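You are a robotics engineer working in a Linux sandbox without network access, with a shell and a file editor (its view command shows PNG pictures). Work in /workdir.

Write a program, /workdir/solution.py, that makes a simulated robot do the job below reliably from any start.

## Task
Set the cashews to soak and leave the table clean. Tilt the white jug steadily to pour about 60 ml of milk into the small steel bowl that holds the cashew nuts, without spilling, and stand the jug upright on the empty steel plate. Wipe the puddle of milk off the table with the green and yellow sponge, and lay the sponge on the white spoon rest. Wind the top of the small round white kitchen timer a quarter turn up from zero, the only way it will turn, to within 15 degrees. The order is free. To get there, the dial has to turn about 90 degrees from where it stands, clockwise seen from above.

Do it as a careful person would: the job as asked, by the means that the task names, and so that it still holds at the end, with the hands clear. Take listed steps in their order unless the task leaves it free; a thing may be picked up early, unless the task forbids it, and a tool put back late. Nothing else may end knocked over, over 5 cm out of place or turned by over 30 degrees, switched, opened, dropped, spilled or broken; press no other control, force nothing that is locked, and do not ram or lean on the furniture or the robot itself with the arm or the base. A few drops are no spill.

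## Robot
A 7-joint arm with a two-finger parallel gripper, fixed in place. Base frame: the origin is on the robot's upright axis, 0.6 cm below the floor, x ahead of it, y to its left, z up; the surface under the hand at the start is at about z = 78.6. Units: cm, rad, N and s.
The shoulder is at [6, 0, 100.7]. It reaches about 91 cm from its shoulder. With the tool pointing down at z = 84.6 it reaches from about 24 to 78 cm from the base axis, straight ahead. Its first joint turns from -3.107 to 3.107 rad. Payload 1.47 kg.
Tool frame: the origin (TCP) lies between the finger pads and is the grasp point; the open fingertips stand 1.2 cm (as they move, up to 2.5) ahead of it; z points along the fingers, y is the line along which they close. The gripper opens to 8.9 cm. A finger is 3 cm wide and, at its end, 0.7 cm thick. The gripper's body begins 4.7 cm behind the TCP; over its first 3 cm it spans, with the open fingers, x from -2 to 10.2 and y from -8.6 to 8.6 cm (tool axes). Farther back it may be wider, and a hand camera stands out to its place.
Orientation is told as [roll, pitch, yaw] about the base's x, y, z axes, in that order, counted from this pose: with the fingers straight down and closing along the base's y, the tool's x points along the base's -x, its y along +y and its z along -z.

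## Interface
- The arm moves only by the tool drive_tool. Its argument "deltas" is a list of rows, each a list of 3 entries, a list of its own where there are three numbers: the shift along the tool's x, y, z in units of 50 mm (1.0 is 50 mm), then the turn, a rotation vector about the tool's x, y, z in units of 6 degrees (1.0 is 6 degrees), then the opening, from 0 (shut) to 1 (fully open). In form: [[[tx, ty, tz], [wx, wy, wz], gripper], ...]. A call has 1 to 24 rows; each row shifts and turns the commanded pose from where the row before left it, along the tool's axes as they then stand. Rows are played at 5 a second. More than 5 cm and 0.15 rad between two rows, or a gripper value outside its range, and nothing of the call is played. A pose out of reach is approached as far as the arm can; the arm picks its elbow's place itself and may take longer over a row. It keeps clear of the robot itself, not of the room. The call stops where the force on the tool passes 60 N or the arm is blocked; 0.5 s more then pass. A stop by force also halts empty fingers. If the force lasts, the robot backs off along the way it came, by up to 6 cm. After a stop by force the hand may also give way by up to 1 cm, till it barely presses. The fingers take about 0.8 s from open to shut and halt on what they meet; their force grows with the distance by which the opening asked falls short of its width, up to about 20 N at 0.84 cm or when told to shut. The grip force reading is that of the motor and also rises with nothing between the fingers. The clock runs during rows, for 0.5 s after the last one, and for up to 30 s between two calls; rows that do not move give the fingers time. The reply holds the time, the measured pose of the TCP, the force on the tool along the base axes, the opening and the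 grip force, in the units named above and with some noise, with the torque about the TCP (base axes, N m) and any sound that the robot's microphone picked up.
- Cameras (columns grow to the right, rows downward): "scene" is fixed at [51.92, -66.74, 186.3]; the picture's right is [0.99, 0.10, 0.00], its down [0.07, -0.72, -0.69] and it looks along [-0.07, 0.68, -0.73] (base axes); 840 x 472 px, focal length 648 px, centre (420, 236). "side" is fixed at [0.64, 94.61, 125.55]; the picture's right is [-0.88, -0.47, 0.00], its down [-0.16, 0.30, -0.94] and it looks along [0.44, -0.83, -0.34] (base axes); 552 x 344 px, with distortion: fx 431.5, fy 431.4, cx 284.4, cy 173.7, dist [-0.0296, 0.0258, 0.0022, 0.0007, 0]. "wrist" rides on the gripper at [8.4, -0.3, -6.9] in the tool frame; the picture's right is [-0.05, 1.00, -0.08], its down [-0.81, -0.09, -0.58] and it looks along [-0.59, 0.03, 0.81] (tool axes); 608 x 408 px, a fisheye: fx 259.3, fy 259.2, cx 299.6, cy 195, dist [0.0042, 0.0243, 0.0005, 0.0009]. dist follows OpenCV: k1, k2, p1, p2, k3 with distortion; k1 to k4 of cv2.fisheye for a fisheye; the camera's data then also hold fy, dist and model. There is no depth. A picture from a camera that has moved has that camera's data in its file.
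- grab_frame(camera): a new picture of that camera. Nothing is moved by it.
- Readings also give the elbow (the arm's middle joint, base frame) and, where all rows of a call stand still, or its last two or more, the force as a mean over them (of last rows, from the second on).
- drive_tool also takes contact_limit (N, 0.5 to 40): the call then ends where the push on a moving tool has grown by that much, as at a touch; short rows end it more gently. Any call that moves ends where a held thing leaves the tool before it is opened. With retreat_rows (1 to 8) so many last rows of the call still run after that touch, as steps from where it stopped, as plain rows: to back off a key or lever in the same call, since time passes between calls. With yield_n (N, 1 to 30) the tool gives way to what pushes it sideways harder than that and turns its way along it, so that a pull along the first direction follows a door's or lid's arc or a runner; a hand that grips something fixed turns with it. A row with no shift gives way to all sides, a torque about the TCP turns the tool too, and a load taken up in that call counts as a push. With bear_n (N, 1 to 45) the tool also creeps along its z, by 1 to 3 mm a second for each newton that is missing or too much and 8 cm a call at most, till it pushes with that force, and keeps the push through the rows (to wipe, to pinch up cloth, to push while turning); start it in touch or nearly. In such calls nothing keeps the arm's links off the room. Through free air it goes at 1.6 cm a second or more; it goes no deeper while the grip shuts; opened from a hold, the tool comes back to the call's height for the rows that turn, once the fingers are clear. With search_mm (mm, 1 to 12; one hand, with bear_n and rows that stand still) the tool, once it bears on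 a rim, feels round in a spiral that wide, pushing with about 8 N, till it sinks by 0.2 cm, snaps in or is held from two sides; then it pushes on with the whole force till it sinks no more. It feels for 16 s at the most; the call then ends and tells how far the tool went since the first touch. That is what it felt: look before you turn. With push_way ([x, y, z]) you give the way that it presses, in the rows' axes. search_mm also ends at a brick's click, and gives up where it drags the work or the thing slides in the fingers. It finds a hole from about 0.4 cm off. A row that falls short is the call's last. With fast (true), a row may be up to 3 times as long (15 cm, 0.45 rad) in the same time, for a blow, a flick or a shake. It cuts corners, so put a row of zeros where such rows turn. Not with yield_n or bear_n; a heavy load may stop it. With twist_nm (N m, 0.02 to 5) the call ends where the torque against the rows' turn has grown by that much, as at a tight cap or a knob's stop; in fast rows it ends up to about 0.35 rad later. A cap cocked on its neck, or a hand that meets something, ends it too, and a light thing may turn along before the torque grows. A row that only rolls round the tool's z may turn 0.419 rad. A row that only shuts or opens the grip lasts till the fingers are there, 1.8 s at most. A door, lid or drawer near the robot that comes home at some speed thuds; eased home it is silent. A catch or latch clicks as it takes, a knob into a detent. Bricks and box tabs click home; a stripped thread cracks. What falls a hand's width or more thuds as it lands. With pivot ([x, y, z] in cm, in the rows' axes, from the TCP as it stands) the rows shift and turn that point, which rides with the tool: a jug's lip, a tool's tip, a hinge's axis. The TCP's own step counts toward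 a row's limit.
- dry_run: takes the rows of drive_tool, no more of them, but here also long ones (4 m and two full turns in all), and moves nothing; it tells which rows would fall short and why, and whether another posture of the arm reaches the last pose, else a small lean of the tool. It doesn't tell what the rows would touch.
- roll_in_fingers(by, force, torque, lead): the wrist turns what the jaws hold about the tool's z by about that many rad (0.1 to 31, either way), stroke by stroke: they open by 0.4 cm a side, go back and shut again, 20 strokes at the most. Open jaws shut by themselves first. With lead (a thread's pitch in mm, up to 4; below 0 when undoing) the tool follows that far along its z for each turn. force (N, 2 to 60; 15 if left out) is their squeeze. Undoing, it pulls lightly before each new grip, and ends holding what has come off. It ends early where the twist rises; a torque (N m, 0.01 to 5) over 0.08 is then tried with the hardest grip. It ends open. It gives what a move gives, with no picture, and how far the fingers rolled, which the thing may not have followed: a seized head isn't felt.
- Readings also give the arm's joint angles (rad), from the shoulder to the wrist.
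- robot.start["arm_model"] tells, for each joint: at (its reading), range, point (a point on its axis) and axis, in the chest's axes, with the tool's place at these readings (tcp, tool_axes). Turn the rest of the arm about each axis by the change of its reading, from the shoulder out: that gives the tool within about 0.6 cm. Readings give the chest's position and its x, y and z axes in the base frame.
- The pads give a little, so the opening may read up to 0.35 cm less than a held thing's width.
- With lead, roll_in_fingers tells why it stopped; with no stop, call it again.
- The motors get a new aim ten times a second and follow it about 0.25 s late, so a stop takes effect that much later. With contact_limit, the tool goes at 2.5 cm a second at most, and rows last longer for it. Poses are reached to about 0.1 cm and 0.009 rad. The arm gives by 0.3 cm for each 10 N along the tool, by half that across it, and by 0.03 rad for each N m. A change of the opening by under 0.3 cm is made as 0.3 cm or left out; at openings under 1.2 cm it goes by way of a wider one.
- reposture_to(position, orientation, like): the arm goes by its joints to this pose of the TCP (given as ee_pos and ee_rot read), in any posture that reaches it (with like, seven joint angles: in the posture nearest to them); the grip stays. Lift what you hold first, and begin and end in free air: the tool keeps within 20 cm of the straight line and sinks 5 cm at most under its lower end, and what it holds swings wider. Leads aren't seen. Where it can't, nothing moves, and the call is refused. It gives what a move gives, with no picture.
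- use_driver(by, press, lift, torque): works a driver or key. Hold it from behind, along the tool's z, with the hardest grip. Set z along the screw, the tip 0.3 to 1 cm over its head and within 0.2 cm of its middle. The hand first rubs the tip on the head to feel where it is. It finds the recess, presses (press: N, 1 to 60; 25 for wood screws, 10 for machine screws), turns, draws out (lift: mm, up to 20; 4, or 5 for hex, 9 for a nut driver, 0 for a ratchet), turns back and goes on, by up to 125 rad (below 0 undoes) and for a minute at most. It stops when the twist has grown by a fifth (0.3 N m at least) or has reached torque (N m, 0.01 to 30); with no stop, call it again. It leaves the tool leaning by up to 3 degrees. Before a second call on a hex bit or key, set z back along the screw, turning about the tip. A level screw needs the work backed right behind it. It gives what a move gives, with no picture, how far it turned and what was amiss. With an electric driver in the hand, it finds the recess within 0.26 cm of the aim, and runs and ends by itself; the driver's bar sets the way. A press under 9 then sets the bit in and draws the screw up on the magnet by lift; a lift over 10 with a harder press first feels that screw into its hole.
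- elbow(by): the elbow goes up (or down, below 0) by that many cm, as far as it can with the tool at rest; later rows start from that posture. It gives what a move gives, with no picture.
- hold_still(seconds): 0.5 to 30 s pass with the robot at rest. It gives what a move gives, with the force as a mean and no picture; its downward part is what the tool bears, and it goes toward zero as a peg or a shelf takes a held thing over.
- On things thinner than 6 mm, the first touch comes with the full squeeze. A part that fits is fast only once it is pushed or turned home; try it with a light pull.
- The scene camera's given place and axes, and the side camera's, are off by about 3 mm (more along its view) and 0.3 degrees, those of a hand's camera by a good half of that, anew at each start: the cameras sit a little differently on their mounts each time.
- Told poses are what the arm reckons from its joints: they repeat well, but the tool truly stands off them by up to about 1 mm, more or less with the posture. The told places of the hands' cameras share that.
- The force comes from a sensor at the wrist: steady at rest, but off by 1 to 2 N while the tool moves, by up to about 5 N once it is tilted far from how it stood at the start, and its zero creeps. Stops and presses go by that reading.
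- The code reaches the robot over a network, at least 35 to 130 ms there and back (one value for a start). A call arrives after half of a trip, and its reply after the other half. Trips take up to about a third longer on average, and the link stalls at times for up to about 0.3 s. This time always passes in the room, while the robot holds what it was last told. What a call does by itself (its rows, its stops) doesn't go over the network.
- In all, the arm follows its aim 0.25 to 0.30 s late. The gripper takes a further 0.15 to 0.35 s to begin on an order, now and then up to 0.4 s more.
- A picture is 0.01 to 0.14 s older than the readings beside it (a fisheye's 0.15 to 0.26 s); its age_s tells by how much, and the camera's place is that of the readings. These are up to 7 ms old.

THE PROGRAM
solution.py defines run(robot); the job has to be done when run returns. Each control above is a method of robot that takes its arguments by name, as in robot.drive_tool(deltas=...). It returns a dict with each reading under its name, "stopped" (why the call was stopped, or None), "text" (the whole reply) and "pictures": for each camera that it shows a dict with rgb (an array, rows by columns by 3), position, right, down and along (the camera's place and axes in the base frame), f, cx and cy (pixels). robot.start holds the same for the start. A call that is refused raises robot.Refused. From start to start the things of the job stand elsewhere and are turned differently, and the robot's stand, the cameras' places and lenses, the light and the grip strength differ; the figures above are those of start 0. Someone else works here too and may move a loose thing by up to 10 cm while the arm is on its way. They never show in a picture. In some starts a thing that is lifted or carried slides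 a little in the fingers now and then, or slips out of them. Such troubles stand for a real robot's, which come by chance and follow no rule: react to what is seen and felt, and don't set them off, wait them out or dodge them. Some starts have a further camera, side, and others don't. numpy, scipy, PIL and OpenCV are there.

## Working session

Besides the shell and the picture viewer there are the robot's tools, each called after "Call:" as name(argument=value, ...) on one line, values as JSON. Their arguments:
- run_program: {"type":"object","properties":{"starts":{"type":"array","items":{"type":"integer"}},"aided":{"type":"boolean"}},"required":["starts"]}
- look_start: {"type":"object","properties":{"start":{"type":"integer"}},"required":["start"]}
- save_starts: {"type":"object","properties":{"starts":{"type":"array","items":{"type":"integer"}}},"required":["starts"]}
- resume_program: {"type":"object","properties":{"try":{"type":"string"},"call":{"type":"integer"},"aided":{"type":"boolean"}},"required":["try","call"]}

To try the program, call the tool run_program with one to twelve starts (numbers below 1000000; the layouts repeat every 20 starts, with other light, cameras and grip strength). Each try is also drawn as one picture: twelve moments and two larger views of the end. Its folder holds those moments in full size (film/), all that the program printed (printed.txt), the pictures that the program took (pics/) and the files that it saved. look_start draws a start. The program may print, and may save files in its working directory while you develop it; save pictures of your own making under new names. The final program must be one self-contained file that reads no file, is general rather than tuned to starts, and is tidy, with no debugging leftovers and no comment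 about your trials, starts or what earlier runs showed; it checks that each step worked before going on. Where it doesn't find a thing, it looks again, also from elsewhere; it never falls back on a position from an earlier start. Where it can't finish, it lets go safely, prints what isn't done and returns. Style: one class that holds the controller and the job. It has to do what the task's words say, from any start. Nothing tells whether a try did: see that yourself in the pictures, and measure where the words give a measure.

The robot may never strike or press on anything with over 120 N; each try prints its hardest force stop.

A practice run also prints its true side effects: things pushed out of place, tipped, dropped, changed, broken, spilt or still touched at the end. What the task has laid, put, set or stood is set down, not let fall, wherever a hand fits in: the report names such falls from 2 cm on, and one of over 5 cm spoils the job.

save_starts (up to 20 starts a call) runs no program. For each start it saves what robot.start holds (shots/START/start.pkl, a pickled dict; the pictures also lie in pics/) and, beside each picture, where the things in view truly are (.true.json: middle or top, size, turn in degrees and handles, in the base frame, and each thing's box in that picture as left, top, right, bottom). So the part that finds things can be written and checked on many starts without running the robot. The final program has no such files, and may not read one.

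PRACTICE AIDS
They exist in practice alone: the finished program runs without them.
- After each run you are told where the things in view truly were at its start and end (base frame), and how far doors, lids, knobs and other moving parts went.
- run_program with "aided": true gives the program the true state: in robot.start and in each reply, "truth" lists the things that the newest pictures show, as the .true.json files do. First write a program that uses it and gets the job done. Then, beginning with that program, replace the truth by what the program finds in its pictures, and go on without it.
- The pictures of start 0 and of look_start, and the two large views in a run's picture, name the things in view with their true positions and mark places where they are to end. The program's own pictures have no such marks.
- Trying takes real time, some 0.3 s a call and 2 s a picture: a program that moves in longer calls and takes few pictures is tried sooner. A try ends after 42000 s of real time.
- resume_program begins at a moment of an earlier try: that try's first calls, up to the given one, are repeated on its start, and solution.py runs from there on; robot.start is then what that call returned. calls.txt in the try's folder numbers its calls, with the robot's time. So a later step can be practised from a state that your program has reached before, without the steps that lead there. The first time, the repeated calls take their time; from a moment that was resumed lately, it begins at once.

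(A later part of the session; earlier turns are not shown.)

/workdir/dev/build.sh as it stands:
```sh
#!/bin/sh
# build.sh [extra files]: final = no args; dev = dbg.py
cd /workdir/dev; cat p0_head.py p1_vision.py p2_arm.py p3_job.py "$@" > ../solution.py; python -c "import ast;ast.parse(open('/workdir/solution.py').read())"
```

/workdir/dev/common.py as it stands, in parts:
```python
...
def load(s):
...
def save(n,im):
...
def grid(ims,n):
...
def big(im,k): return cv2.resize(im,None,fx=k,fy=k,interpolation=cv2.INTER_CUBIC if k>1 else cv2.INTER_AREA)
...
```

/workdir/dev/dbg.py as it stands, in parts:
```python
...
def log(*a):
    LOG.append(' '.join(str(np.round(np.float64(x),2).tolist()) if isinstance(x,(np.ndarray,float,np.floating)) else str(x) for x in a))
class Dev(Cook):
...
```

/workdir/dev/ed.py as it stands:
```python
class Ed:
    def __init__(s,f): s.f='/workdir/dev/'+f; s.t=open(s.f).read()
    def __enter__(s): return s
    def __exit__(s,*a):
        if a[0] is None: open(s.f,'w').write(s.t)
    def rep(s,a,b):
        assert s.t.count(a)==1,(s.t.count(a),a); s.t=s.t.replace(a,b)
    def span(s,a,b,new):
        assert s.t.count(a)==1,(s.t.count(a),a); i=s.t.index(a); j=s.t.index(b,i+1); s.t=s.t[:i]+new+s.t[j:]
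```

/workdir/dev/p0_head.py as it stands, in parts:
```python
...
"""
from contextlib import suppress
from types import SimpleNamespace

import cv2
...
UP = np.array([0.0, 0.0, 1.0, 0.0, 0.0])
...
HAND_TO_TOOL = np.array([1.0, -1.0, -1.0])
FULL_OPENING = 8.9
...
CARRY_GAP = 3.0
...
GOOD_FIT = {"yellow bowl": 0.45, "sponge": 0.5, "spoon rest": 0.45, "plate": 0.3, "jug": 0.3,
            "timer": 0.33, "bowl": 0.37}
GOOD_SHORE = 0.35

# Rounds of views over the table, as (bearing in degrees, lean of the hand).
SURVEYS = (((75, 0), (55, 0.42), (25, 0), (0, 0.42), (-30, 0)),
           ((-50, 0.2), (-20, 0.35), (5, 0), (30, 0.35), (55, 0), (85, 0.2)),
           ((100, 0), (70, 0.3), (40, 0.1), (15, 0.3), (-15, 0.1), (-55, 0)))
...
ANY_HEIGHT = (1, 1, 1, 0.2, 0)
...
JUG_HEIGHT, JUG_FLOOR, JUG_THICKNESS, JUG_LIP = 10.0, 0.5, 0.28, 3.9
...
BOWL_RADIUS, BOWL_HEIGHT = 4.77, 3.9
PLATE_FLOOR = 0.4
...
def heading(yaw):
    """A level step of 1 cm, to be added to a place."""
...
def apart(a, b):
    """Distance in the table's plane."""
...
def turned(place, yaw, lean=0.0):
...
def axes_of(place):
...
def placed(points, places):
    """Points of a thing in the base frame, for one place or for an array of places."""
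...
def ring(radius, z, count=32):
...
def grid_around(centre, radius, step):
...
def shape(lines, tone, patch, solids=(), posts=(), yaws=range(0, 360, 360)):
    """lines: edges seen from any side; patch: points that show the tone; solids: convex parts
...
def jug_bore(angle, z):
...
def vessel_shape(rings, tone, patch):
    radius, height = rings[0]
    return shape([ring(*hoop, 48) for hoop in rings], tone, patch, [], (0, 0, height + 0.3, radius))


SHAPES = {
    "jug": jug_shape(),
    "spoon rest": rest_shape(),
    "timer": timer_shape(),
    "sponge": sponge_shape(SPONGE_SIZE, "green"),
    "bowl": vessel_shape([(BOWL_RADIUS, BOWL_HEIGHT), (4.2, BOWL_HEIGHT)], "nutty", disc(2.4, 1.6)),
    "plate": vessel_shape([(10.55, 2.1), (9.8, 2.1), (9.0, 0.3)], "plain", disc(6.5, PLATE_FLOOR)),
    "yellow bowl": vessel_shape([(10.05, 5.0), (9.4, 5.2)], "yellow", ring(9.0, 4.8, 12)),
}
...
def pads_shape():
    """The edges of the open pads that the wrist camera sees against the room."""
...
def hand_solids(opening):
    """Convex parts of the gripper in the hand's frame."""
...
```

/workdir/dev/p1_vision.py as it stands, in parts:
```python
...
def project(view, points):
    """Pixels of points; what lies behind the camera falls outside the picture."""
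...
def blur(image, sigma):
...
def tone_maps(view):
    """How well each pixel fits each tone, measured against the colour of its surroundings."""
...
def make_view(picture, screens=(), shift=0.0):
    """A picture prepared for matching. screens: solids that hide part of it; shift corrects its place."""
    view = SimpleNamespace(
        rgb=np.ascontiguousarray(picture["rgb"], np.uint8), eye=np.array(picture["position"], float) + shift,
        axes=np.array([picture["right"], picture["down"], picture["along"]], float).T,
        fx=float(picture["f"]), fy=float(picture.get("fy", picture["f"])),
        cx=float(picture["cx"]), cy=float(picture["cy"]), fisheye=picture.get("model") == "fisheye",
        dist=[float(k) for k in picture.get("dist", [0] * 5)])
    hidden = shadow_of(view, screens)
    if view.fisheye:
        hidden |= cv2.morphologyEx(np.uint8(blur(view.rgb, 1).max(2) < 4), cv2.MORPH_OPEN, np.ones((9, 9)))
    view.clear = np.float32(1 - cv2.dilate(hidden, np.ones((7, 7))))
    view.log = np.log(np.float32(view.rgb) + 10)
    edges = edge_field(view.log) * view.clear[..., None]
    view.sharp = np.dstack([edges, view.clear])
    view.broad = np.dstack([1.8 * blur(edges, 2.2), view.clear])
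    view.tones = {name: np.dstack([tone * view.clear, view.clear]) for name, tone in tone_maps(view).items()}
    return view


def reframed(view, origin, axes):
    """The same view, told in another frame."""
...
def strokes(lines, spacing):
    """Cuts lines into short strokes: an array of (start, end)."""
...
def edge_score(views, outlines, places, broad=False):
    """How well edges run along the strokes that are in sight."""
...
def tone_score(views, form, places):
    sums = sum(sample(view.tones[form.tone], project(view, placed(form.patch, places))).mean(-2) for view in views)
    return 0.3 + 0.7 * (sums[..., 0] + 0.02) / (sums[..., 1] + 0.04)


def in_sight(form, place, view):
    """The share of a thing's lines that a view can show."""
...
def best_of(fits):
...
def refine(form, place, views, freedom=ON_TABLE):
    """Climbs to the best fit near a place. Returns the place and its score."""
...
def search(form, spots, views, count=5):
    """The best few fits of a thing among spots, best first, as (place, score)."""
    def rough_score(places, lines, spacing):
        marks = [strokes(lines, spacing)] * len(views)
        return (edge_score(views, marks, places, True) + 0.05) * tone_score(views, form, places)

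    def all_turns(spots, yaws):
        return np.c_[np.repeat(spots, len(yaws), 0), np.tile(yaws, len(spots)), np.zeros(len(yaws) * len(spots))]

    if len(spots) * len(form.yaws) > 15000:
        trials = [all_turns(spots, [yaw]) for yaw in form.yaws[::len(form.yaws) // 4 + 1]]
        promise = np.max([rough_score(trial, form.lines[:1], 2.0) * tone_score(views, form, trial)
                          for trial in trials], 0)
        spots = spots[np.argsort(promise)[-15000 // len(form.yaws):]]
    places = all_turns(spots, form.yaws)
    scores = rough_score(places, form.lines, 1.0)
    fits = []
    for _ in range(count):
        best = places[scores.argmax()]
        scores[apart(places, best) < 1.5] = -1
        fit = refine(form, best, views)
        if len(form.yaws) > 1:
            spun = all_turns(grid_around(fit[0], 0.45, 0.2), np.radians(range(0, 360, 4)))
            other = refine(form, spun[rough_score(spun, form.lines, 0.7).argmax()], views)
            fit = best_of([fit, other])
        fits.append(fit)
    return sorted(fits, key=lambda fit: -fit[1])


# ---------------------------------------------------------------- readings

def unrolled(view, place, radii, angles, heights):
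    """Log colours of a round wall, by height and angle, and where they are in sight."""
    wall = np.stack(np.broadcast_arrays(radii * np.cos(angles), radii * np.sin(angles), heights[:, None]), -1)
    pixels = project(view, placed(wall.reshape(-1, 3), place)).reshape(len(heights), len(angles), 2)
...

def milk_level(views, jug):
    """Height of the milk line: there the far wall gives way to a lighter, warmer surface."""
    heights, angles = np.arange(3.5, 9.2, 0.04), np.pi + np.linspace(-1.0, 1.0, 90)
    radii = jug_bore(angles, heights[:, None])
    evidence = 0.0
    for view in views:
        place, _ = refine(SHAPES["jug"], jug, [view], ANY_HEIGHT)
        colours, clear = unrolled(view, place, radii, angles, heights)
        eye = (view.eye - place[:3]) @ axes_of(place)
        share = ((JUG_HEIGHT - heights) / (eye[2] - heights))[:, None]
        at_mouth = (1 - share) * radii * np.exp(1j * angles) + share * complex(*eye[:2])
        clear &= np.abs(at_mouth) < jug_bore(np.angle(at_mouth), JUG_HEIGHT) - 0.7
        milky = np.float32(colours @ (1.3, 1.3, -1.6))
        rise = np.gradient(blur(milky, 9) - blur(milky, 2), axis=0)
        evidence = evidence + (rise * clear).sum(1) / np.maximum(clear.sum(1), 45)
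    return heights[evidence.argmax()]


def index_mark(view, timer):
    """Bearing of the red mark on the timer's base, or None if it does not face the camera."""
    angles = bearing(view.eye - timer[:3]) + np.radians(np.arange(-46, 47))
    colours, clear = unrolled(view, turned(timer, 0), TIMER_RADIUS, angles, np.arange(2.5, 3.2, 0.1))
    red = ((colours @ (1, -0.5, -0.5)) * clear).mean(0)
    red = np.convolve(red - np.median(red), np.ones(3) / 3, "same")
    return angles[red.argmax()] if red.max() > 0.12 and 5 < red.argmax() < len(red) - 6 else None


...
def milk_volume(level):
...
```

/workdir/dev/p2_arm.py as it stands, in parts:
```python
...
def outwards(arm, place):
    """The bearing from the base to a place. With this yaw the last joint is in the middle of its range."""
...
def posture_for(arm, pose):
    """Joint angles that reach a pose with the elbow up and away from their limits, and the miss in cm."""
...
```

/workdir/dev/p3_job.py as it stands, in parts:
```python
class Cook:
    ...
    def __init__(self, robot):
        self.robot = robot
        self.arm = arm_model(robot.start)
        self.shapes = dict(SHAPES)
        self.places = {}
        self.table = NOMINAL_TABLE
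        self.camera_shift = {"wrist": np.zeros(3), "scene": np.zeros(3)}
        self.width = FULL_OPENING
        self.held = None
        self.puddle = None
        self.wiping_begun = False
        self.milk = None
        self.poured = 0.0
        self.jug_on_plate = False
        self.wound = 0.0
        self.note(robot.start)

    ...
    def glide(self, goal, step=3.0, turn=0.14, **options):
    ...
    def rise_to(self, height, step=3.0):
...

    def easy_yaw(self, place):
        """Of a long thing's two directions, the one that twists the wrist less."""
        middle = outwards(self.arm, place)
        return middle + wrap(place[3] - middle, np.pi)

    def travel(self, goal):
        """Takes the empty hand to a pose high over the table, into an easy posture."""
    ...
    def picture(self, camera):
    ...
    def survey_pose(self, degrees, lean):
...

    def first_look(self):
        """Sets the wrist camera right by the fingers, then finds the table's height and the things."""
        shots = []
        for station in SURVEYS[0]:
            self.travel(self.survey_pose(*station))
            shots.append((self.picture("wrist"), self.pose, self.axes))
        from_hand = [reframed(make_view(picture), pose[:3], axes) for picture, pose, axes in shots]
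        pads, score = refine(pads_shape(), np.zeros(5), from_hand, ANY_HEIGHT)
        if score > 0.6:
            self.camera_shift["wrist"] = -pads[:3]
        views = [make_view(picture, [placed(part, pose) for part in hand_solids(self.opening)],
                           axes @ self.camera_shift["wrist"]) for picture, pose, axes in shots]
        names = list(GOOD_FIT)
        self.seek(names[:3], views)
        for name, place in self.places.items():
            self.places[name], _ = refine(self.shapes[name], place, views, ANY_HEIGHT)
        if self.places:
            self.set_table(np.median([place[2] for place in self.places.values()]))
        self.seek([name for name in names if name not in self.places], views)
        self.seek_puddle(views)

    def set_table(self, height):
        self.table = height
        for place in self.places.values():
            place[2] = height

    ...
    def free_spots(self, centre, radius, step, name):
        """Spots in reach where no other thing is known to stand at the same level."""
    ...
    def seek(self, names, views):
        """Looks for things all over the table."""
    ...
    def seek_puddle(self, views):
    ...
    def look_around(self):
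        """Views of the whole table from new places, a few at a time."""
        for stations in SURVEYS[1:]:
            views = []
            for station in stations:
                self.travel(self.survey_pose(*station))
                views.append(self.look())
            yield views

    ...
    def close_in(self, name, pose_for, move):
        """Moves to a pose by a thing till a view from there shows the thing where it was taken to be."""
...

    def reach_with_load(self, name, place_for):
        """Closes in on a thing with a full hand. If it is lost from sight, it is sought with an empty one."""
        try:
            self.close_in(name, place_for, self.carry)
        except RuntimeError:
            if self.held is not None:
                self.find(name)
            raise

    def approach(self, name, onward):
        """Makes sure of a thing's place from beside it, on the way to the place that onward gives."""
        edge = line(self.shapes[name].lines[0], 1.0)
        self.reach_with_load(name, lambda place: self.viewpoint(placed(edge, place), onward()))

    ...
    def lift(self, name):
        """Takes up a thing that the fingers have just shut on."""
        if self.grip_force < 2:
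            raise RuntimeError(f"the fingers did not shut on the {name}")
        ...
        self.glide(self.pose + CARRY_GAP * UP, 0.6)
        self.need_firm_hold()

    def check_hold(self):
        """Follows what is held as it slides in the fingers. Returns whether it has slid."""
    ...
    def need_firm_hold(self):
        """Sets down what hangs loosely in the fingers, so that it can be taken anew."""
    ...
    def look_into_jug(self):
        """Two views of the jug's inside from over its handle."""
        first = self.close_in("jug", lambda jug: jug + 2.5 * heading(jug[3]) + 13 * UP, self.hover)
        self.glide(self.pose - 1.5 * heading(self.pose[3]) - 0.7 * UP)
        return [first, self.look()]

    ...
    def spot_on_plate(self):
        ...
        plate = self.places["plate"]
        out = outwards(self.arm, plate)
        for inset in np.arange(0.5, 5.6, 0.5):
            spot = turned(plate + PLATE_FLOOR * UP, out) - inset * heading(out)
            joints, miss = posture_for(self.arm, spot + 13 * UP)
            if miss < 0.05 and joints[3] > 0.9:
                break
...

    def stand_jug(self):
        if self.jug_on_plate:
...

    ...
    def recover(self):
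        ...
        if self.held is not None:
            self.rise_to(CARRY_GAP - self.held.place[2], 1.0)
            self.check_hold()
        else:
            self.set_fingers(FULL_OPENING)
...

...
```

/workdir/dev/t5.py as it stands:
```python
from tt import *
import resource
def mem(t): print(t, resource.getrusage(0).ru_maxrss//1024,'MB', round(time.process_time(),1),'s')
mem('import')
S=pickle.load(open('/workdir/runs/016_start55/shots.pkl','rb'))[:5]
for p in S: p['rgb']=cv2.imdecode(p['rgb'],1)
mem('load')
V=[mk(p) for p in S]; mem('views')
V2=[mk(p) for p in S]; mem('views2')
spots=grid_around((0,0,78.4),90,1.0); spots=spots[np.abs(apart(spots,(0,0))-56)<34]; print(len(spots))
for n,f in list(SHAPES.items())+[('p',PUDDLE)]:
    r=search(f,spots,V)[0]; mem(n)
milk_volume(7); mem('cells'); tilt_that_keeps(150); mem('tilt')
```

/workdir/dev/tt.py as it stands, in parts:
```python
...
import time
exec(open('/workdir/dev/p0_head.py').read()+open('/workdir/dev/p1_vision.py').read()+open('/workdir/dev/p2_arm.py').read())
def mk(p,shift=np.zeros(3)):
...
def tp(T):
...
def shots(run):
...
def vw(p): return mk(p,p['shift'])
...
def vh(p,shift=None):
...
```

```bash
cd /workdir && grep -n -B8 -A8 'off \[4.33' runs/016_start55/log.txt | cut -c1-200; grep -B3 -A3 'off' runs/015_start50/log.txt | cut -c1-200; for s in 015_start50 015_start52 016_start5{5,6,7,9} 016_start6{0,2,4,5}; do grep -B1 'track plate' runs/$s/log.txt | head -2| cut -c1-150;  done; grep -h align runs/01[56]*/log.txt | cut -c1-120
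```

```text
23-100.3 #18 stand_jug -> 
24-  off [-0.57, -0.15, -0.12, -0.0, -0.0] [0.28, 1.16, 0.1, 0.38, -0.08, 1.61, 0.01] {} [-0.6, -0.2, -0.2]
25-  off [-0.58, -0.21, -0.19, -0.0, -0.0] [0.28, 1.16, 0.1, 0.38, -0.08, 1.61, 0.01] {} [-0.6, -0.2, -0.2]
26-104.8 #19 track jug -> 0.07 [71.43, 20.44, 78.88, 0.32] 0.57 w
27-  limit [0.31, 1.4, 0.06, -0.05, -0.06, 1.79, -0.0]
28-108.3 #20 soak_cashews -> 
29-108.3 #20 stand_jug -> 
30-  limit [0.31, 1.39, 0.06, -0.04, -0.06, 1.8, -0.0]
31:  off [4.33, 1.36, -5.22, -0.0, -0.0] [0.31, 1.38, 0.06, -0.06, -0.06, 1.83, -0.01] {} [-0.4, -0.3, 0.3]
32-  limit [0.31, 1.38, 0.06, -0.06, -0.06, 1.83, -0.01]
33-115.9 #21 find_puddle -> 
34-119.1 #22 track sponge -> 0.06 [30.56, 25.76, 78.48, 0.03] 0.85 w
35-124.9 #23 track sponge -> 0.16 [30.72, 25.76, 78.48, 0.03] 0.87 w
36-139.3 #25 check_hold -> False [-0.0, -0.0, -3.03, -0.0, -0.0] op 4.71 7.2 true [-0.09, 0.03, -3.34] None lean 0.29
37-139.3 #25 lift sponge ->  [-0.0, -0.0, -3.03, -0.0, -0.0] op 4.71 7.2 true [-0.09, 0.03, -3.34] None lean 0.29
38-144.9 #26 carry ->  [42.2, 16.43, 6.06, 0.07, 0.0] q [0.57, -0.04, -0.15, 2.48, -0.01, 0.7, 0.36]
39-146.2 #27 check_hold -> False [-0.0, -0.0, -3.03, -0.0, -0.0] op 4.71 6.8 true [-0.08, 0.04, -3.43] None lean 0.4
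90.9 #16 touch_down ->  6.45 [-0.2, 0.0, -1.6] 7.25 28.2
95.5 #17 track jug -> 0.06 [72.22, 17.43, 78.84, 0.26] 0.58 w
95.5 #17 stand_jug -> 
  off [-0.54, -0.18, -0.1, -0.0, 0.0] [0.17, 1.1, 0.32, 0.5, -0.29, 1.56, 0.08] {} [0.0, -0.4, 0.1]
  off [-0.55, -0.17, -0.11, -0.0, -0.0] [0.17, 1.1, 0.32, 0.51, -0.29, 1.56, 0.08] {} [-0.2, -0.3, 0.0]
99.0 #18 track jug -> 0.06 [72.26, 17.47, 78.84, 0.26] 0.6 w
101.1 #19 soak_cashews -> 
101.1 #19 stand_jug -> 
84.1 #14 carry ->  [71.83, 17.3, 11.43, 0.26, 0.0] q [0.06, 0.87, 0.37, 1.0, -0.29, 1.32, 0.12]
85.1 #15 track plate -> 0.25 [75.56, 18.32, 78.44, 0.0] 0.52 w
112.6 #19 carry ->  [68.77, 14.73, 12.75, 0.24, -0.0] q [0.07, 0.68, 0.25, 1.27, -0.17, 1.21, 0.08]
113.7 #20 track plate -> 0.2 [69.04, 14.68, 77.88, 0.0] 0.61 w
86.3 #15 carry ->  [70.94, 20.21, 11.58, 0.3, 0.0] q [0.23, 0.84, 0.14, 1.0, -0.11, 1.3, 0.05]
87.6 #16 track plate -> 0.14 [73.68, 21.16, 78.48, 0.0] 0.38 w
100.9 #14 carry ->  [67.17, 28.08, 11.47, 0.43, -0.01] q [0.21, 0.84, 0.41, 1.04, -0.31, 1.32, 0.14]
101.9 #15 track plate -> 0.12 [67.56, 28.2, 78.8, 0.0] 0.7 w
119.9 #14 carry ->  [72.95, 12.91, 11.54, 0.19, 0.0] q [0.15, 0.84, 0.07, 1.0, -0.05, 1.3, 0.02]
121.8 #15 track plate -> 0.11 [75.4, 13.32, 78.32, 0.0] 0.75 w
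111.2 #14 carry ->  [63.59, 26.56, 11.43, 0.44, 0.0] q [0.23, 0.64, 0.29, 1.36, -0.19, 1.17, 0.1]
112.4 #15 track plate -> 0.08 [64.0, 26.8, 78.88, 0.0] 0.59 w
200.1 #30 carry ->  [68.79, 27.04, 12.07, 0.4, -0.0] q [0.3, 0.87, 0.21, 0.93, -0.16, 1.35, 0.07]
201.1 #31 track plate -> 0.29 [70.72, 27.8, 78.68, 0.0] 0.58 w
99.3 #14 carry ->  [66.41, 22.98, 11.65, 0.36, -0.0] q [0.13, 0.7, 0.35, 1.27, -0.24, 1.22, 0.13]
100.4 #15 track plate -> 0.23 [66.76, 23.08, 78.48, 0.0] 0.52 w
117.0 #14 carry ->  [72.5, 16.23, 11.66, 0.25, 0.0] q [0.29, 0.87, -0.1, 0.96, 0.08, 1.31, -0.04]
118.2 #15 track plate -> 0.28 [73.32, 16.28, 78.04, 0.0] 0.67 w
105.9 #14 carry ->  [64.22, 24.0, 11.5, 0.39, 0.0] q [0.26, 0.62, 0.19, 1.4, -0.12, 1.13, 0.07]
107.0 #15 track plate -> 0.11 [64.68, 24.16, 77.96, 0.0] 0.69 w
40.0 #8 align_scene_camera ->  milk 210.41 table 78.44 [78.4, 80.8] [-0.54, 0.46, 0.0]
41.2 #8 align_scene_camera ->  milk 212.27 table 77.88 [77.9, 80.3] [1.02, -0.02, 0.0]
31.0 #8 align_scene_camera ->  milk 209.48 table 78.48 [78.4, 80.8] [-0.18, -0.02, 0.0]
58.0 #8 align_scene_camera ->  milk 212.27 table 78.8 [78.8, 81.1] [-0.26, -0.58, 0.0]
64.9 #8 align_scene_camera ->  milk 215.0 table 78.32 [78.6, 80.9] [0.24, -0.12, 0.0]
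41.7 #8 align_scene_camera ->  milk 210.41 table 78.88 [78.9, 81.2] [-0.64, 1.04, 0.0]
44.0 #8 align_scene_camera ->  milk 211.34 table 78.68 [78.6, 81.0] [0.12, 0.26, 0.0]
57.3 #8 align_scene_camera ->  milk 212.27 table 78.48 [78.5, 80.9] [-0.2, -0.2, 0.0]
42.8 #8 align_scene_camera ->  milk 210.41 table 78.04 [78.1, 80.5] [-0.3, 0.56, 0.0]
59.6 #8 align_scene_camera ->  milk 210.41 table 77.96 [77.8, 80.2] [0.64, -0.06, 0.0]
```

```bash
cd /workdir/dev && cp p3_job.py old/p3_v3.py && cp p1_vision.py old/p1_v3.py && python - <<'E'
from ed import Ed
with Ed('p1_vision.py') as e:
    e.rep('''    view.tones = {name: np.dstack([tone * view.clear, view.clear]) for name, tone in tone_maps(view).items()}
''','''    view.tones = {name: np.uint8(255 * np.dstack([tone * view.clear, view.clear]))
                  for name, tone in tone_maps(view).items()}
''')
    e.rep('''    return 0.3 + 0.7 * (sums[..., 0] + 0.02) / (sums[..., 1] + 0.04)''','''    return 0.3 + 0.7 * (sums[..., 0] + 5) / (sums[..., 1] + 10)''')
    e.rep('''        return (edge_score(views, marks, places, True) + 0.05) * tone_score(views, form, places)
''','''        return np.concatenate([(edge_score(views, marks, batch, True) + 0.05) * tone_score(views, form, batch)
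                               for batch in np.array_split(places, len(places) // 1000 + 1)])
''')
    e.rep('''    return sorted(fits, key=lambda fit: -fit[1])
''','''    return sorted(fits, key=lambda fit: -fit[1])


def triangulate(form, place, views):
    """The best fit near a place whose height is only roughly known."""
    spots = np.vstack([grid_around(place + rise * UP, 2.6, 0.5) for rise in np.arange(-2.4, 2.5, 0.4)])
    return refine(form, search(form, spots, views, 1)[0][0], views, ANY_HEIGHT)
''')
E
python t5.py; cat > t6.py <<'E'
from tt import *
import sys
runs=sorted(glob.glob('/workdir/runs/01[1356]*/shots.pkl'))[int(sys.argv[1])::2]
for f in runs:
    S=pickle.load(open(f,'rb'))[:5]
    if any(p.get('model')!='fisheye' or p['pose'][2]<105 for p in S): continue
    for p in S: p['rgb']=cv2.imdecode(p['rgb'],1)
    sh,sc=refine(pads_shape(),np.zeros(5),[reframed(make_view(p),p['tool'][0],p['tool'][1]*HAND_TO_TOOL) for p in S],ANY_HEIGHT)
    V=[mk(p,-sh[:3]) for p in S]; P=tp(S[-1]['truth']); z=P['jug'][2]
    out=f'{f[14:25]} z{z:.1f} pad{sc:.2f}'
    for dz in (-1.6,1.6):
        spots=grid_around((0,0,z+dz),90,1.0); spots=spots[np.abs(apart(spots,(0,0))-56)<34]
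        for n in list(GOOD_FIT)[:3]:
            pl,s=best_of(triangulate(SHAPES[n],q,V) for q,_ in search(SHAPES[n],spots,V,3))
            out+=f' | {apart(pl,P[n]):.1f} {pl[2]-z:+.2f} {s:.2f}' if dz<0 else f' {s:.2f}'
    out+=' ||'
    for n in list(GOOD_FIT)[3:]:
        pl,s=refine(SHAPES[n],P[n],V,ANY_HEIGHT); out+=f' {pl[2]-z:+.2f}/{s:.2f}'
    print(out,flush=True)
E
(OMP_NUM_THREADS=1 python t6.py 0 > /tmp/o0 2>&1 & OMP_NUM_THREADS=1 python t6.py 1 > /tmp/o1 2>&1; wait); sort /tmp/o0 /tmp/o1
```

```text
import 79 MB 0.4 s
load 95 MB 0.4 s
views 172 MB 0.7 s
views2 241 MB 0.9 s
23916
jug 264 MB 3.5 s
spoon rest 269 MB 5.9 s
timer 269 MB 6.4 s
sponge 269 MB 8.2 s
bowl 269 MB 8.8 s
plate 269 MB 10.2 s
yellow bowl 269 MB 11.3 s
p 269 MB 12.6 s
cells 283 MB 12.7 s
tilt 283 MB 12.7 s
011_start48 z77.4 pad1.10 | 0.2 -0.20 0.81 | 0.2 -0.12 0.94 | 0.3 -0.08 0.89 0.81 0.94 0.89 || -0.32/0.50 -0.24/0.27 +0.28/0.64 -0.44/0.55
013_start49 z77.4 pad1.09 | 0.3 -0.48 0.82 | 0.2 -0.16 0.90 | 0.2 -0.04 0.77 0.82 0.90 0.77 || -0.28/0.43 -0.04/0.40 +0.16/0.58 -0.28/0.55
013_start50 z78.4 pad1.10 | 0.2 -0.36 0.76 | 0.1 -0.20 0.87 | 0.2 -0.16 0.76 0.76 0.86 0.76 || -0.32/0.52 +0.04/0.50 +0.16/0.55 -0.40/0.46
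013_start51 z77.7 pad1.12 | 0.2 -0.44 0.77 | 0.2 -0.20 0.80 | 0.1 -0.04 0.79 0.77 0.80 0.79 || -0.32/0.50 -0.24/0.48 -0.04/0.56 -0.52/0.51
013_start52 z77.9 pad1.12 | 0.3 -0.44 0.82 | 0.1 -0.24 0.90 | 0.3 -0.16 0.80 0.81 0.89 0.80 || -0.28/0.57 -0.16/0.54 -0.08/0.64 -0.48/0.48
013_start53 z78.2 pad1.14 | 0.2 -0.32 0.80 | 0.1 -0.16 0.78 | 0.2 +0.00 0.74 0.80 0.78 0.74 || -0.24/0.56 +0.04/0.49 +0.24/0.68 -0.44/0.46
013_start54 z77.7 pad1.03 | 0.1 -0.36 0.80 | 0.2 -0.12 0.93 | 0.1 -0.04 0.80 0.80 0.93 0.80 || -0.16/0.53 -0.12/0.43 +0.24/0.54 -0.28/0.47
015_start50 z78.4 pad1.06 | 0.2 -0.32 0.76 | 0.1 -0.20 0.86 | 0.2 -0.12 0.76 0.76 0.86 0.76 || -0.28/0.52 +0.04/0.50 +0.16/0.53 -0.40/0.45
015_start52 z77.9 pad1.11 | 0.3 -0.44 0.81 | 0.1 -0.24 0.89 | 0.2 -0.12 0.80 0.81 0.89 0.80 || -0.24/0.57 -0.16/0.54 -0.08/0.64 -0.44/0.49
016_start55 z78.4 pad1.06 | 0.1 -0.36 0.79 | 0.1 +0.04 0.91 | 0.3 +0.00 0.74 0.79 0.91 0.74 || -0.16/0.51 +0.08/0.49 +0.24/0.73 -0.28/0.52
016_start56 z78.8 pad1.08 | 0.1 -0.28 0.81 | 0.1 -0.12 0.89 | 0.1 +0.00 0.81 0.81 0.89 0.81 || -0.20/0.57 +0.00/0.58 +0.04/0.52 -0.28/0.51
016_start57 z78.6 pad1.07 | 0.2 -0.56 0.81 | 0.1 -0.32 0.86 | 0.2 -0.20 0.77 0.81 0.86 0.77 || -0.36/0.60 -0.04/0.46 +0.12/0.54 -0.44/0.48
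016_start58 z77.1 pad1.04 | 0.2 -0.36 0.78 | 0.1 -0.20 0.83 | 0.1 +0.00 0.73 0.78 0.83 0.73 || -0.16/0.45 +0.08/0.37 +0.20/0.54 -0.48/0.46
016_start59 z78.9 pad1.15 | 0.1 -0.32 0.78 | 0.1 +0.00 0.90 | 0.3 +0.00 0.81 0.78 0.90 0.81 || -0.20/0.59 +0.00/0.54 +0.28/0.65 -0.24/0.45
016_start60 z78.6 pad1.06 | 0.3 -0.52 0.78 | 0.1 -0.36 0.79 | 0.2 -0.08 0.71 0.78 0.79 0.71 || -0.28/0.51 -0.04/0.46 -0.12/0.57 -0.64/0.51
016_start62 z78.5 pad1.05 | 0.2 -0.40 0.80 | 0.3 -0.16 0.75 | 0.2 -0.12 0.77 0.80 0.75 0.77 || -0.28/0.49 -0.16/0.51 +0.16/0.69 -0.56/0.47
016_start64 z78.1 pad1.09 | 0.2 -0.56 0.82 | 0.1 -0.40 0.86 | 0.3 -0.24 0.84 0.82 0.86 0.84 || -0.32/0.56 -0.16/0.49 +0.12/0.67 -0.56/0.51
016_start65 z77.8 pad1.04 | 0.3 -0.24 0.79 | 0.3 +0.24 0.85 | 0.3 +0.04 0.77 0.79 0.86 0.77 || -0.08/0.54 +0.12/0.43 +0.40/0.45 -0.40/0.48
016_start66 z77.1 pad1.12 | 0.2 -0.48 0.83 | 0.1 -0.12 0.82 | 0.0 -0.16 0.82 0.83 0.82 0.82 || -0.32/0.50 -0.08/0.54 +0.04/0.70 -0.40/0.53
```

```bash
cd /workdir/dev; cat > t7.py <<'E'
from tt import *
from scipy.ndimage import maximum_filter
G={'bowl':(np.arange(3.6,5.3,.05),np.arange(2.6,4.6,.1)),'plate':(np.arange(8.2,11.2,.05),np.arange(0,2.8,.1)),'yellow bowl':(np.arange(8.6,10.8,.05),np.arange(4,5.8,.1))}
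A={k:0 for k in G}; N={k:0 for k in G}
for f in sorted(glob.glob('/workdir/runs/01[356]*/shots.pkl')):
    S=pickle.load(open(f,'rb')); sh=S[5]['shift']; P=tp(S[4]['truth'])
    for p in S[:18]:
        if p.get('model')!='fisheye' or not(p['tag']<6 or 'approach' in p['by'] or 'reach_with_load' in p['by']): continue
        p['rgb']=cv2.imdecode(p['rgb'],1)
        try: v=vh(p,sh)
        except Exception: continue
        for k,(R,Z) in G.items():
            if in_sight(SHAPES[k],P[k],v)<.6 or apart(v.eye,P[k])>35: continue
            pl=P[k]+Z[:,None]*UP
            A[k]=A[k]+np.array([edge_score([v],[strokes([ring(r,0,48)],.5)],pl) for r in R]); N[k]+=1
for k,(R,Z) in G.items():
    a=A[k]/N[k]; m=(a==maximum_filter(a,5))&(a>.2)
    print(k,N[k],[(round(R[i],2),round(Z[j],2),round(float(a[i,j]),2)) for i,j in zip(*np.nonzero(m))])
E
python t7.py | sed 's/np.float64//g'
```

```text
bowl 75 [((4.25), (3.5), 0.73), ((4.85), (3.7), 0.52)]
plate 42 [((9.0), (0.2), 0.64), ((9.75), (1.9), 0.69), ((9.95), (2.7), 0.49), ((10.0), (0.0), 0.41), ((10.45), (2.0), 0.71), ((11.1), (1.1), 0.4)]
yellow bowl 51 [((8.6), (4.0), 0.25), ((9.4), (5.4), 0.72), ((10.05), (4.6), 0.87)]
```

```bash
cd /workdir/dev && python - <<'E'
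from ed import Ed
with Ed('p0_head.py') as e:
    e.rep('''    radius, height = rings[0]
    return shape([ring(*hoop, 48) for hoop in rings], tone, patch, [], (0, 0, height + 0.3, radius))''',
'''    radius, height = np.max(rings, 0)
    return shape([ring(*hoop, 48) for hoop in rings], tone, patch, [], (0, 0, height + 0.4, radius))''')
    e.rep('[(BOWL_RADIUS, BOWL_HEIGHT), (4.2, BOWL_HEIGHT)]','[(4.85, 3.7), (4.25, 3.5)]')
    e.rep('[(10.55, 2.1), (9.8, 2.1), (9.0, 0.3)]','[(10.45, 2.0), (9.75, 1.9), (9.0, 0.2)]')
    e.rep('[(10.05, 5.0), (9.4, 5.2)]','[(10.05, 4.6), (9.4, 5.4)]')
    e.rep('from contextlib import suppress\n','from contextlib import suppress\nfrom itertools import cycle\n')
with Ed('p3_job.py') as e:
    e.rep('''        self.width = FULL_OPENING
        self.held = None
        self.puddle''','''        self.surveys = cycle(SURVEYS)
        self.width = FULL_OPENING
        self.held = None
        self.puddle''')
    e.span('    def first_look(self):','    def set_table(','''    def align_wrist_camera(self, shots):
        """Shifts the wrist camera so that it sees the fingers where they are."""
        views = [reframed(make_view(picture), pose[:3], axes) for picture, pose, axes in shots]
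        pads, score = refine(pads_shape(), np.zeros(5), views, ANY_HEIGHT)
        if score > 0.6:
            self.camera_shift["wrist"] = -pads[:3]

    def first_look(self):
        """Finds the table's height by the most distinct things, and then everything on it."""
        shots = []
        for station in next(self.surveys):
            self.travel(self.survey_pose(*station))
            shots.append((self.picture("wrist"), self.pose, self.axes))
        self.align_wrist_camera(shots)
        views = [make_view(picture, [placed(part, pose) for part in hand_solids(self.opening)],
                           axes @ self.camera_shift["wrist"]) for picture, pose, axes in shots]
        for name in LANDMARKS:
            rough = search(SHAPES[name], self.free_spots((0, 0, self.table), 90, 1.0, name), views, 3)
            place, score = best_of(triangulate(SHAPES[name], place, views) for place, _ in rough)
            if score > GOOD_FIT[name]:
                self.places[name] = place
        if not self.places:
            raise RuntimeError("nothing shows the table's height")
        self.set_table(np.median([place[2] for place in self.places.values()]))
        self.seek([name for name in GOOD_FIT if name not in self.places], views)
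        self.seek_puddle(views)

''')
    e.rep('''        for stations in SURVEYS[1:]:
            views = []
            for station in stations:''','''        for _ in SURVEYS:
            views = []
            for station in next(self.surveys):''')
    e.rep('''            self.rise_to(CARRY_GAP - self.held.place[2], 1.0)
            self.check_hold()
''','''            self.need_firm_hold()
            self.rise_to(CARRY_GAP - self.held.place[2], 1.0)
''')
    e.rep('''    def easy_yaw(self, place):''','''    def overreach(self, pose):
        """The step by which a pose lies beyond what the arm reaches with its elbow bent."""
        out = heading(outwards(self.arm, pose))
        for excess in np.arange(0, 5.1, 0.5):
            joints, miss = posture_for(self.arm, pose - excess * out)
            if miss < 0.05 and joints[3] > 0.9 or apart(pose, self.arm.points[0]) < 55:
                break
        return excess * out

    def easy_yaw(self, place):''')
    e.span('''        out = outwards(self.arm, plate)
        for inset''','    def stand_jug','''        out = outwards(self.arm, plate)
        spot = turned(plate + PLATE_FLOOR * UP, out) - 0.5 * heading(out)
        return spot - self.overreach(spot + 13 * UP)

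''')
    e.span('''        first = self.close_in("jug"''','        self.glide(self.pose - 1.5','''        def over_handle(jug):
            pose = jug + 2.5 * heading(jug[3]) + 13 * UP
            return pose - self.overreach(pose)

        first = self.close_in("jug", over_handle, self.hover)
''')
with Ed('p0_head.py') as e:
    e.rep('GOOD_SHORE = 0.35\n','GOOD_SHORE = 0.35\nLANDMARKS = ("yellow bowl", "sponge", "spoon rest")\n')
E
cat ed.py; ./build.sh dbg.py; grep -n -A12 'def spot_on_plate' p3_job.py; grep -n -A12 'def look_into_jug' p3_job.py
cat > t8.py <<'E'
from tt import *
for f in sorted(glob.glob('/workdir/runs/01[356]*/shots.pkl')):
    S=pickle.load(open(f,'rb'))
    k=[p['tag'] for p in S if 'stand_jug' in p['by'] and p['by'][-2:]==['stand_jug','look'] ]
    if not k: continue
    k=k[0]; Q=S[k:k+3]
    for p in Q: p['rgb']=cv2.imdecode(p['rgb'],1)
    V=[vw(p) for p in Q]; j=Q[-1]['places']['jug']
    print(f[14:25],[round(milk_volume(milk_level(v,j))) for v in ([V[0]],[V[1]],[V[2]],V[1:])], [round(float(apart(p['pose'],j)),1) for p in Q])
E
python t8.py
```

```text
class Ed:
    def __init__(s,f): s.f='/workdir/dev/'+f; s.t=open(s.f).read()
    def __enter__(s): return s
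    def __exit__(s,*a):
        if a[0] is None: open(s.f,'w').write(s.t)
    def rep(s,a,b):
        assert s.t.count(a)==1,(s.t.count(a),a); s.t=s.t.replace(a,b)
    def span(s,a,b,new):
        assert s.t.count(a)==1,(s.t.count(a),a); i=s.t.index(a); j=s.t.index(b,i+1); s.t=s.t[:i]+new+s.t[j:]
552:    def spot_on_plate(self):
553-        """Where the jug is to stand: as near to the plate's middle as the arm reaches with ease."""
554-        plate = self.places["plate"]
555-        out = outwards(self.arm, plate)
556-        spot = turned(plate + PLATE_FLOOR * UP, out) - 0.5 * heading(out)
557-        return spot - self.overreach(spot + 13 * UP)
558-
559-    def stand_jug(self):
560-        if self.jug_on_plate:
561-            return
562-        if "plate" not in self.places:
563-            self.find("plate")
564-        self.take_jug()
468:    def look_into_jug(self):
469-        """Two views of the jug's inside from over its handle."""
470-        def over_handle(jug):
471-            pose = jug + 2.5 * heading(jug[3]) + 13 * UP
472-            return pose - self.overreach(pose)
473-
474-        first = self.close_in("jug", over_handle, self.hover)
475-        self.glide(self.pose - 1.5 * heading(self.pose[3]) - 0.7 * UP)
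476-        return [first, self.look()]
477-
478-    def take_jug(self):
479-        if self.holds("jug"):
480-            return
013_start49 [146, 160, 162, 160] [0.1, 2.6, 1.1]
013_start50 [140, 158, 157, 157] [0.1, 2.5, 1.0]
013_start51 [152, 163, 164, 163] [0.1, 2.5, 1.1]
013_start52 [212, 92, 92, 92] [0.1, 33.0, 41.7]
013_start53 [126, 159, 155, 157] [0.1, 2.6, 1.0]
013_start54 [146, 157, 159, 158] [0.2, 2.5, 1.0]
015_start50 [117, 145, 117, 145] [0.1, 1.9, 0.4]
015_start52 [120, 150, 149, 149] [0.1, 2.5, 1.0]
016_start55 [120, 150, 149, 149] [0.2, 1.9, 0.5]
016_start56 [211, 153, 158, 155] [0.2, 2.4, 0.9]
016_start57 [144, 153, 154, 153] [0.2, 2.4, 1.1]
016_start59 [158, 153, 146, 149] [0.1, 2.5, 1.0]
016_start60 [148, 159, 155, 158] [0.2, 2.5, 1.0]
016_start62 [123, 148, 153, 150] [0.0, 2.5, 1.0]
016_start64 [121, 150, 148, 149] [0.1, 2.4, 1.0]
016_start65 [163, 149, 237, 149] [0.0, 2.5, 1.0]
```

```bash
cd /workdir/dev; cat > t9.py <<'E'
from tt import *
src=open('p1_vision.py').read(); i=src.index('def milk_level'); exec(src[i:src.index('def index_mark')].replace('def milk_level','def ev').replace('heights[evidence.argmax()]','heights,evidence'))
ims=[]
for r in ('016_start65','015_start50'):
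    S=pickle.load(open(f'/workdir/runs/{r}/shots.pkl','rb'))
    k=[p['tag'] for p in S if p['by'][-2:]==['stand_jug','look'] ][0]; Q=S[k:k+3]; j=Q[-1]['places']['jug']
    for p in Q:
        p['rgb']=cv2.imdecode(p['rgb'],1); v=vw(p); h,e=ev([v],j)
        c=np.int32(project(v,j[:3]+[0,0,10])); im=big(p['rgb'][c[1]-75:c[1]+75,c[0]-85:c[0]+85],2).copy()
        im=np.uint8(np.clip((im-np.percentile(im,15))*255/(np.percentile(im,99)-np.percentile(im,15)),0,255))
        pl=np.zeros((120,im.shape[1],3),np.uint8); cv2.polylines(pl,[np.int32(np.c_[(h-3.5)*58,70-e*8000])],False,(255,255,0))
        for z in range(4,10): cv2.putText(pl,str(z),(int((z-3.5)*58)-4,115),0,.4,(255,255,255))
        ims.append(np.vstack([im,pl]))
save('a',grid(ims,3))
E
python t9.py
```

```text
(no output)
```

View /workdir/view/a.png

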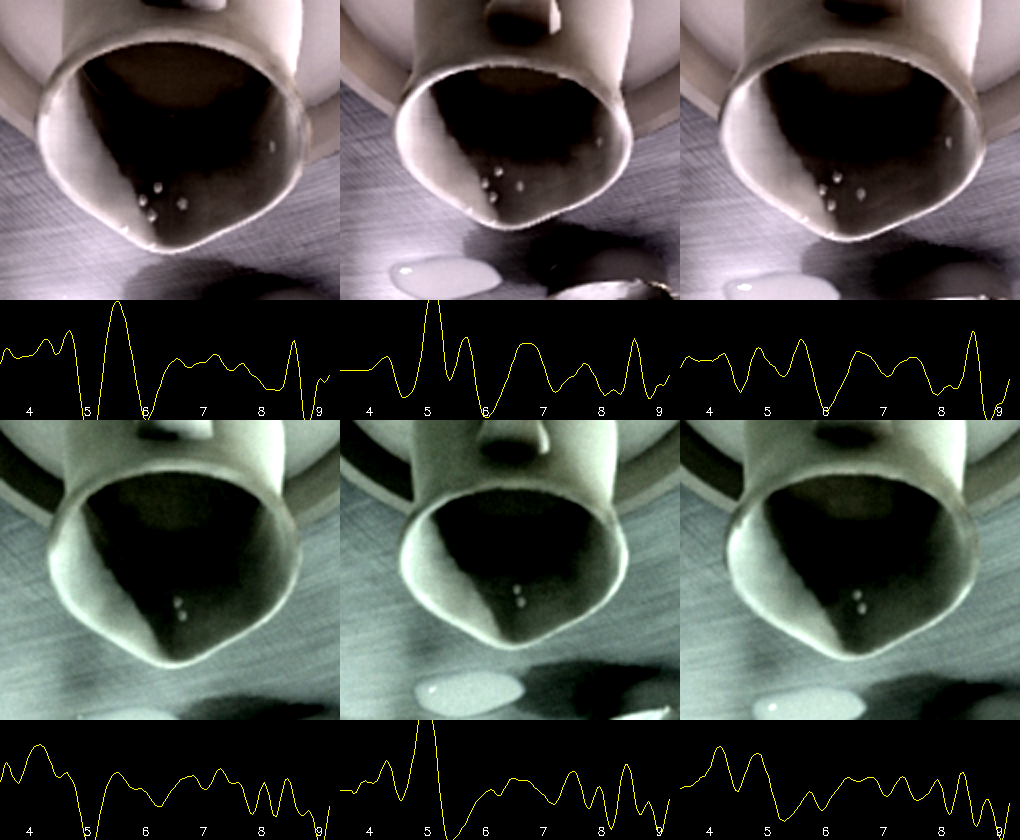

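```bash
cd /workdir/dev && cat > t10.py <<'E'
from tt import *
C=[]
for f in sorted(glob.glob('/workdir/runs/01[356]*/shots.pkl')):
    if '013_start52' in f: continue
    S=pickle.load(open(f,'rb'))
    k=[p['tag'] for p in S if p['by'][-2:]==['stand_jug','look'] ]
    if not k: continue
    k=k[0]; B=[p for p in S if 'look_into_jug' in p['by']][:2]; Q=B+S[k:k+3]; row=[]
    for p in Q:
        p['rgb']=cv2.imdecode(p['rgb'],1); view=vw(p); jug=(B[1] if p['tag']<k else Q[-1])['places']['jug']
        heights, angles = np.arange(3.5, 9.2, 0.04), np.pi + np.linspace(-1.0, 1.0, 90)
        radii = jug_bore(angles, heights[:, None])
        place, _ = refine(SHAPES["jug"], jug, [view], ANY_HEIGHT)
        colours, clear = unrolled(view, place, radii, angles, heights)
        eye = (view.eye - place[:3]) @ axes_of(place)
        share = ((JUG_HEIGHT - heights) / (eye[2] - heights))[:, None]
        at_mouth = (1 - share) * radii * np.exp(1j * angles) + share * complex(*eye[:2])
        row.append((colours,clear,jug_bore(np.angle(at_mouth), JUG_HEIGHT)-np.abs(at_mouth)))
    C.append((f[14:25],row))
pickle.dump(C,open('/tmp/lev.pkl','wb'))
E
python t10.py; cat > t11.py <<'E'
from tt import *
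C=pickle.load(open('/tmp/lev.pkl','rb')); H=np.arange(3.5, 9.2, 0.04)
def ev(c,w,sc):
    col,clear,m=c; clear=clear&(m>.7); milky=np.float32(col@w)
    rise=np.gradient(blur(milky,9)-blur(milky,2),axis=0)
    if sc: rise=np.tanh(rise/sc)
    return (rise*clear).sum(1)/np.maximum(clear.sum(1),45)
def ev2(c,w,sc):
    col,clear,m=c; clear=clear&(m>.7); milky=np.float32(col@w)
    rise=np.tanh(-np.gradient(blur(milky,2.5),axis=0)/sc)
    e=(rise*clear).sum(1)/np.maximum(clear.sum(1),45)
    return e
for fn in (ev,ev2):
  for w in ((1.3,1.3,-1.6),(1,1,-1),(1,1,-2)):
    for sc in (.002,.005,.01):
        L=np.array([[H[fn(c,w,sc).argmax()] for c in row] for _,row in C])
        mar=[]
        for _,row in C:
            for pr in (row[:2],row[3:]):
                e=sum(fn(c,w,sc) for c in pr); k=e.argmax(); mar.append(e[np.abs(H-H[k])>.4].max()/e[k])
        print(fn.__name__,w,sc,'bad',(np.abs(L[:,:2]-7.38)>.25).sum(0),(np.abs(L[:,2:]-5.25)>.45).sum(0),'mean',np.median(L,0).round(2),'sd',L[:,:2].std().round(3),(L[:,3]-L[:,4]).std().round(2),'second',np.max(mar).round(2),np.mean(mar).round(2))
ims=[]
for n,row in C[-6:]:
    for col,clear,m in row:
        g=np.float32(col@(1.3,1.3,-1.6)); g=(g-np.median(g[m>.7]))*400+128; ims.append(big(np.uint8(np.clip(g,0,255)*(m>.3))[::-1],1.4))
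save('a',grid(ims,10))
E
python t11.py
```

```text
ev (1.3, 1.3, -1.6) 0.002 bad [0 1] [8 0 3] mean [7.38 7.34 4.42 5.22 5.06] sd 0.259 0.4 second 0.99 0.66
ev (1.3, 1.3, -1.6) 0.005 bad [0 0] [9 0 1] mean [7.38 7.34 4.42 5.22 5.26] sd 0.113 0.25 second 0.96 0.51
ev (1.3, 1.3, -1.6) 0.01 bad [0 0] [7 0 2] mean [7.34 7.34 4.94 5.26 5.22] sd 0.088 0.89 second 0.76 0.37
ev (1, 1, -1) 0.002 bad [0 1] [8 0 4] mean [7.38 7.34 4.42 5.22 5.06] sd 0.255 0.47 second 1.0 0.67
ev (1, 1, -1) 0.005 bad [0 1] [8 0 3] mean [7.34 7.34 4.42 5.22 5.22] sd 0.141 0.42 second 0.93 0.52
ev (1, 1, -1) 0.01 bad [0 0] [7 0 2] mean [7.34 7.34 4.94 5.26 5.26] sd 0.089 0.28 second 0.8 0.38
ev (1, 1, -2) 0.002 bad [2 2] [5 6 8] mean [7.5  7.46 5.34 5.46 5.3 ] sd 0.134 1.38 second 0.97 0.61
ev (1, 1, -2) 0.005 bad [2 1] [5 6 9] mean [7.5  7.5  5.3  5.46 5.3 ] sd 0.124 1.45 second 0.98 0.57
ev (1, 1, -2) 0.01 bad [2 1] [5 7 8] mean [7.46 7.5  5.3  5.62 5.3 ] sd 0.125 1.42 second 1.0 0.56
ev2 (1.3, 1.3, -1.6) 0.002 bad [8 9] [14  0  8] mean [7.1  7.02 4.3  5.22 4.78] sd 0.2 0.26 second 1.0 0.93
ev2 (1.3, 1.3, -1.6) 0.005 bad [3 8] [15  0  6] mean [7.18 7.06 4.3  5.26 4.86] sd 0.199 0.25 second 0.99 0.89
ev2 (1.3, 1.3, -1.6) 0.01 bad [0 7] [15  0  5] mean [7.22 7.22 4.3  5.26 4.86] sd 0.18 0.3 second 0.97 0.8
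ev2 (1, 1, -1) 0.002 bad [9 9] [14  0  7] mean [7.1  7.02 4.3  5.22 4.82] sd 0.201 0.25 second 1.0 0.93
ev2 (1, 1, -1) 0.005 bad [3 8] [15  0  6] mean [7.18 7.06 4.3  5.26 4.86] sd 0.206 0.3 second 0.99 0.89
ev2 (1, 1, -1) 0.01 bad [0 7] [15  0  5] mean [7.22 7.22 4.3  5.22 4.86] sd 0.18 0.29 second 0.97 0.8
ev2 (1, 1, -2) 0.002 bad [2 1] [ 8  9 12] mean [7.46 7.46 7.5  6.66 7.78] sd 0.105 1.16 second 0.95 0.73
ev2 (1, 1, -2) 0.005 bad [2 1] [ 9  9 12] mean [7.46 7.46 7.74 6.66 7.9 ] sd 0.124 1.26 second 0.93 0.63
ev2 (1, 1, -2) 0.01 bad [2 1] [ 9  9 12] mean [7.46 7.46 7.74 6.66 7.9 ] sd 0.12 1.13 second 0.91 0.59
```

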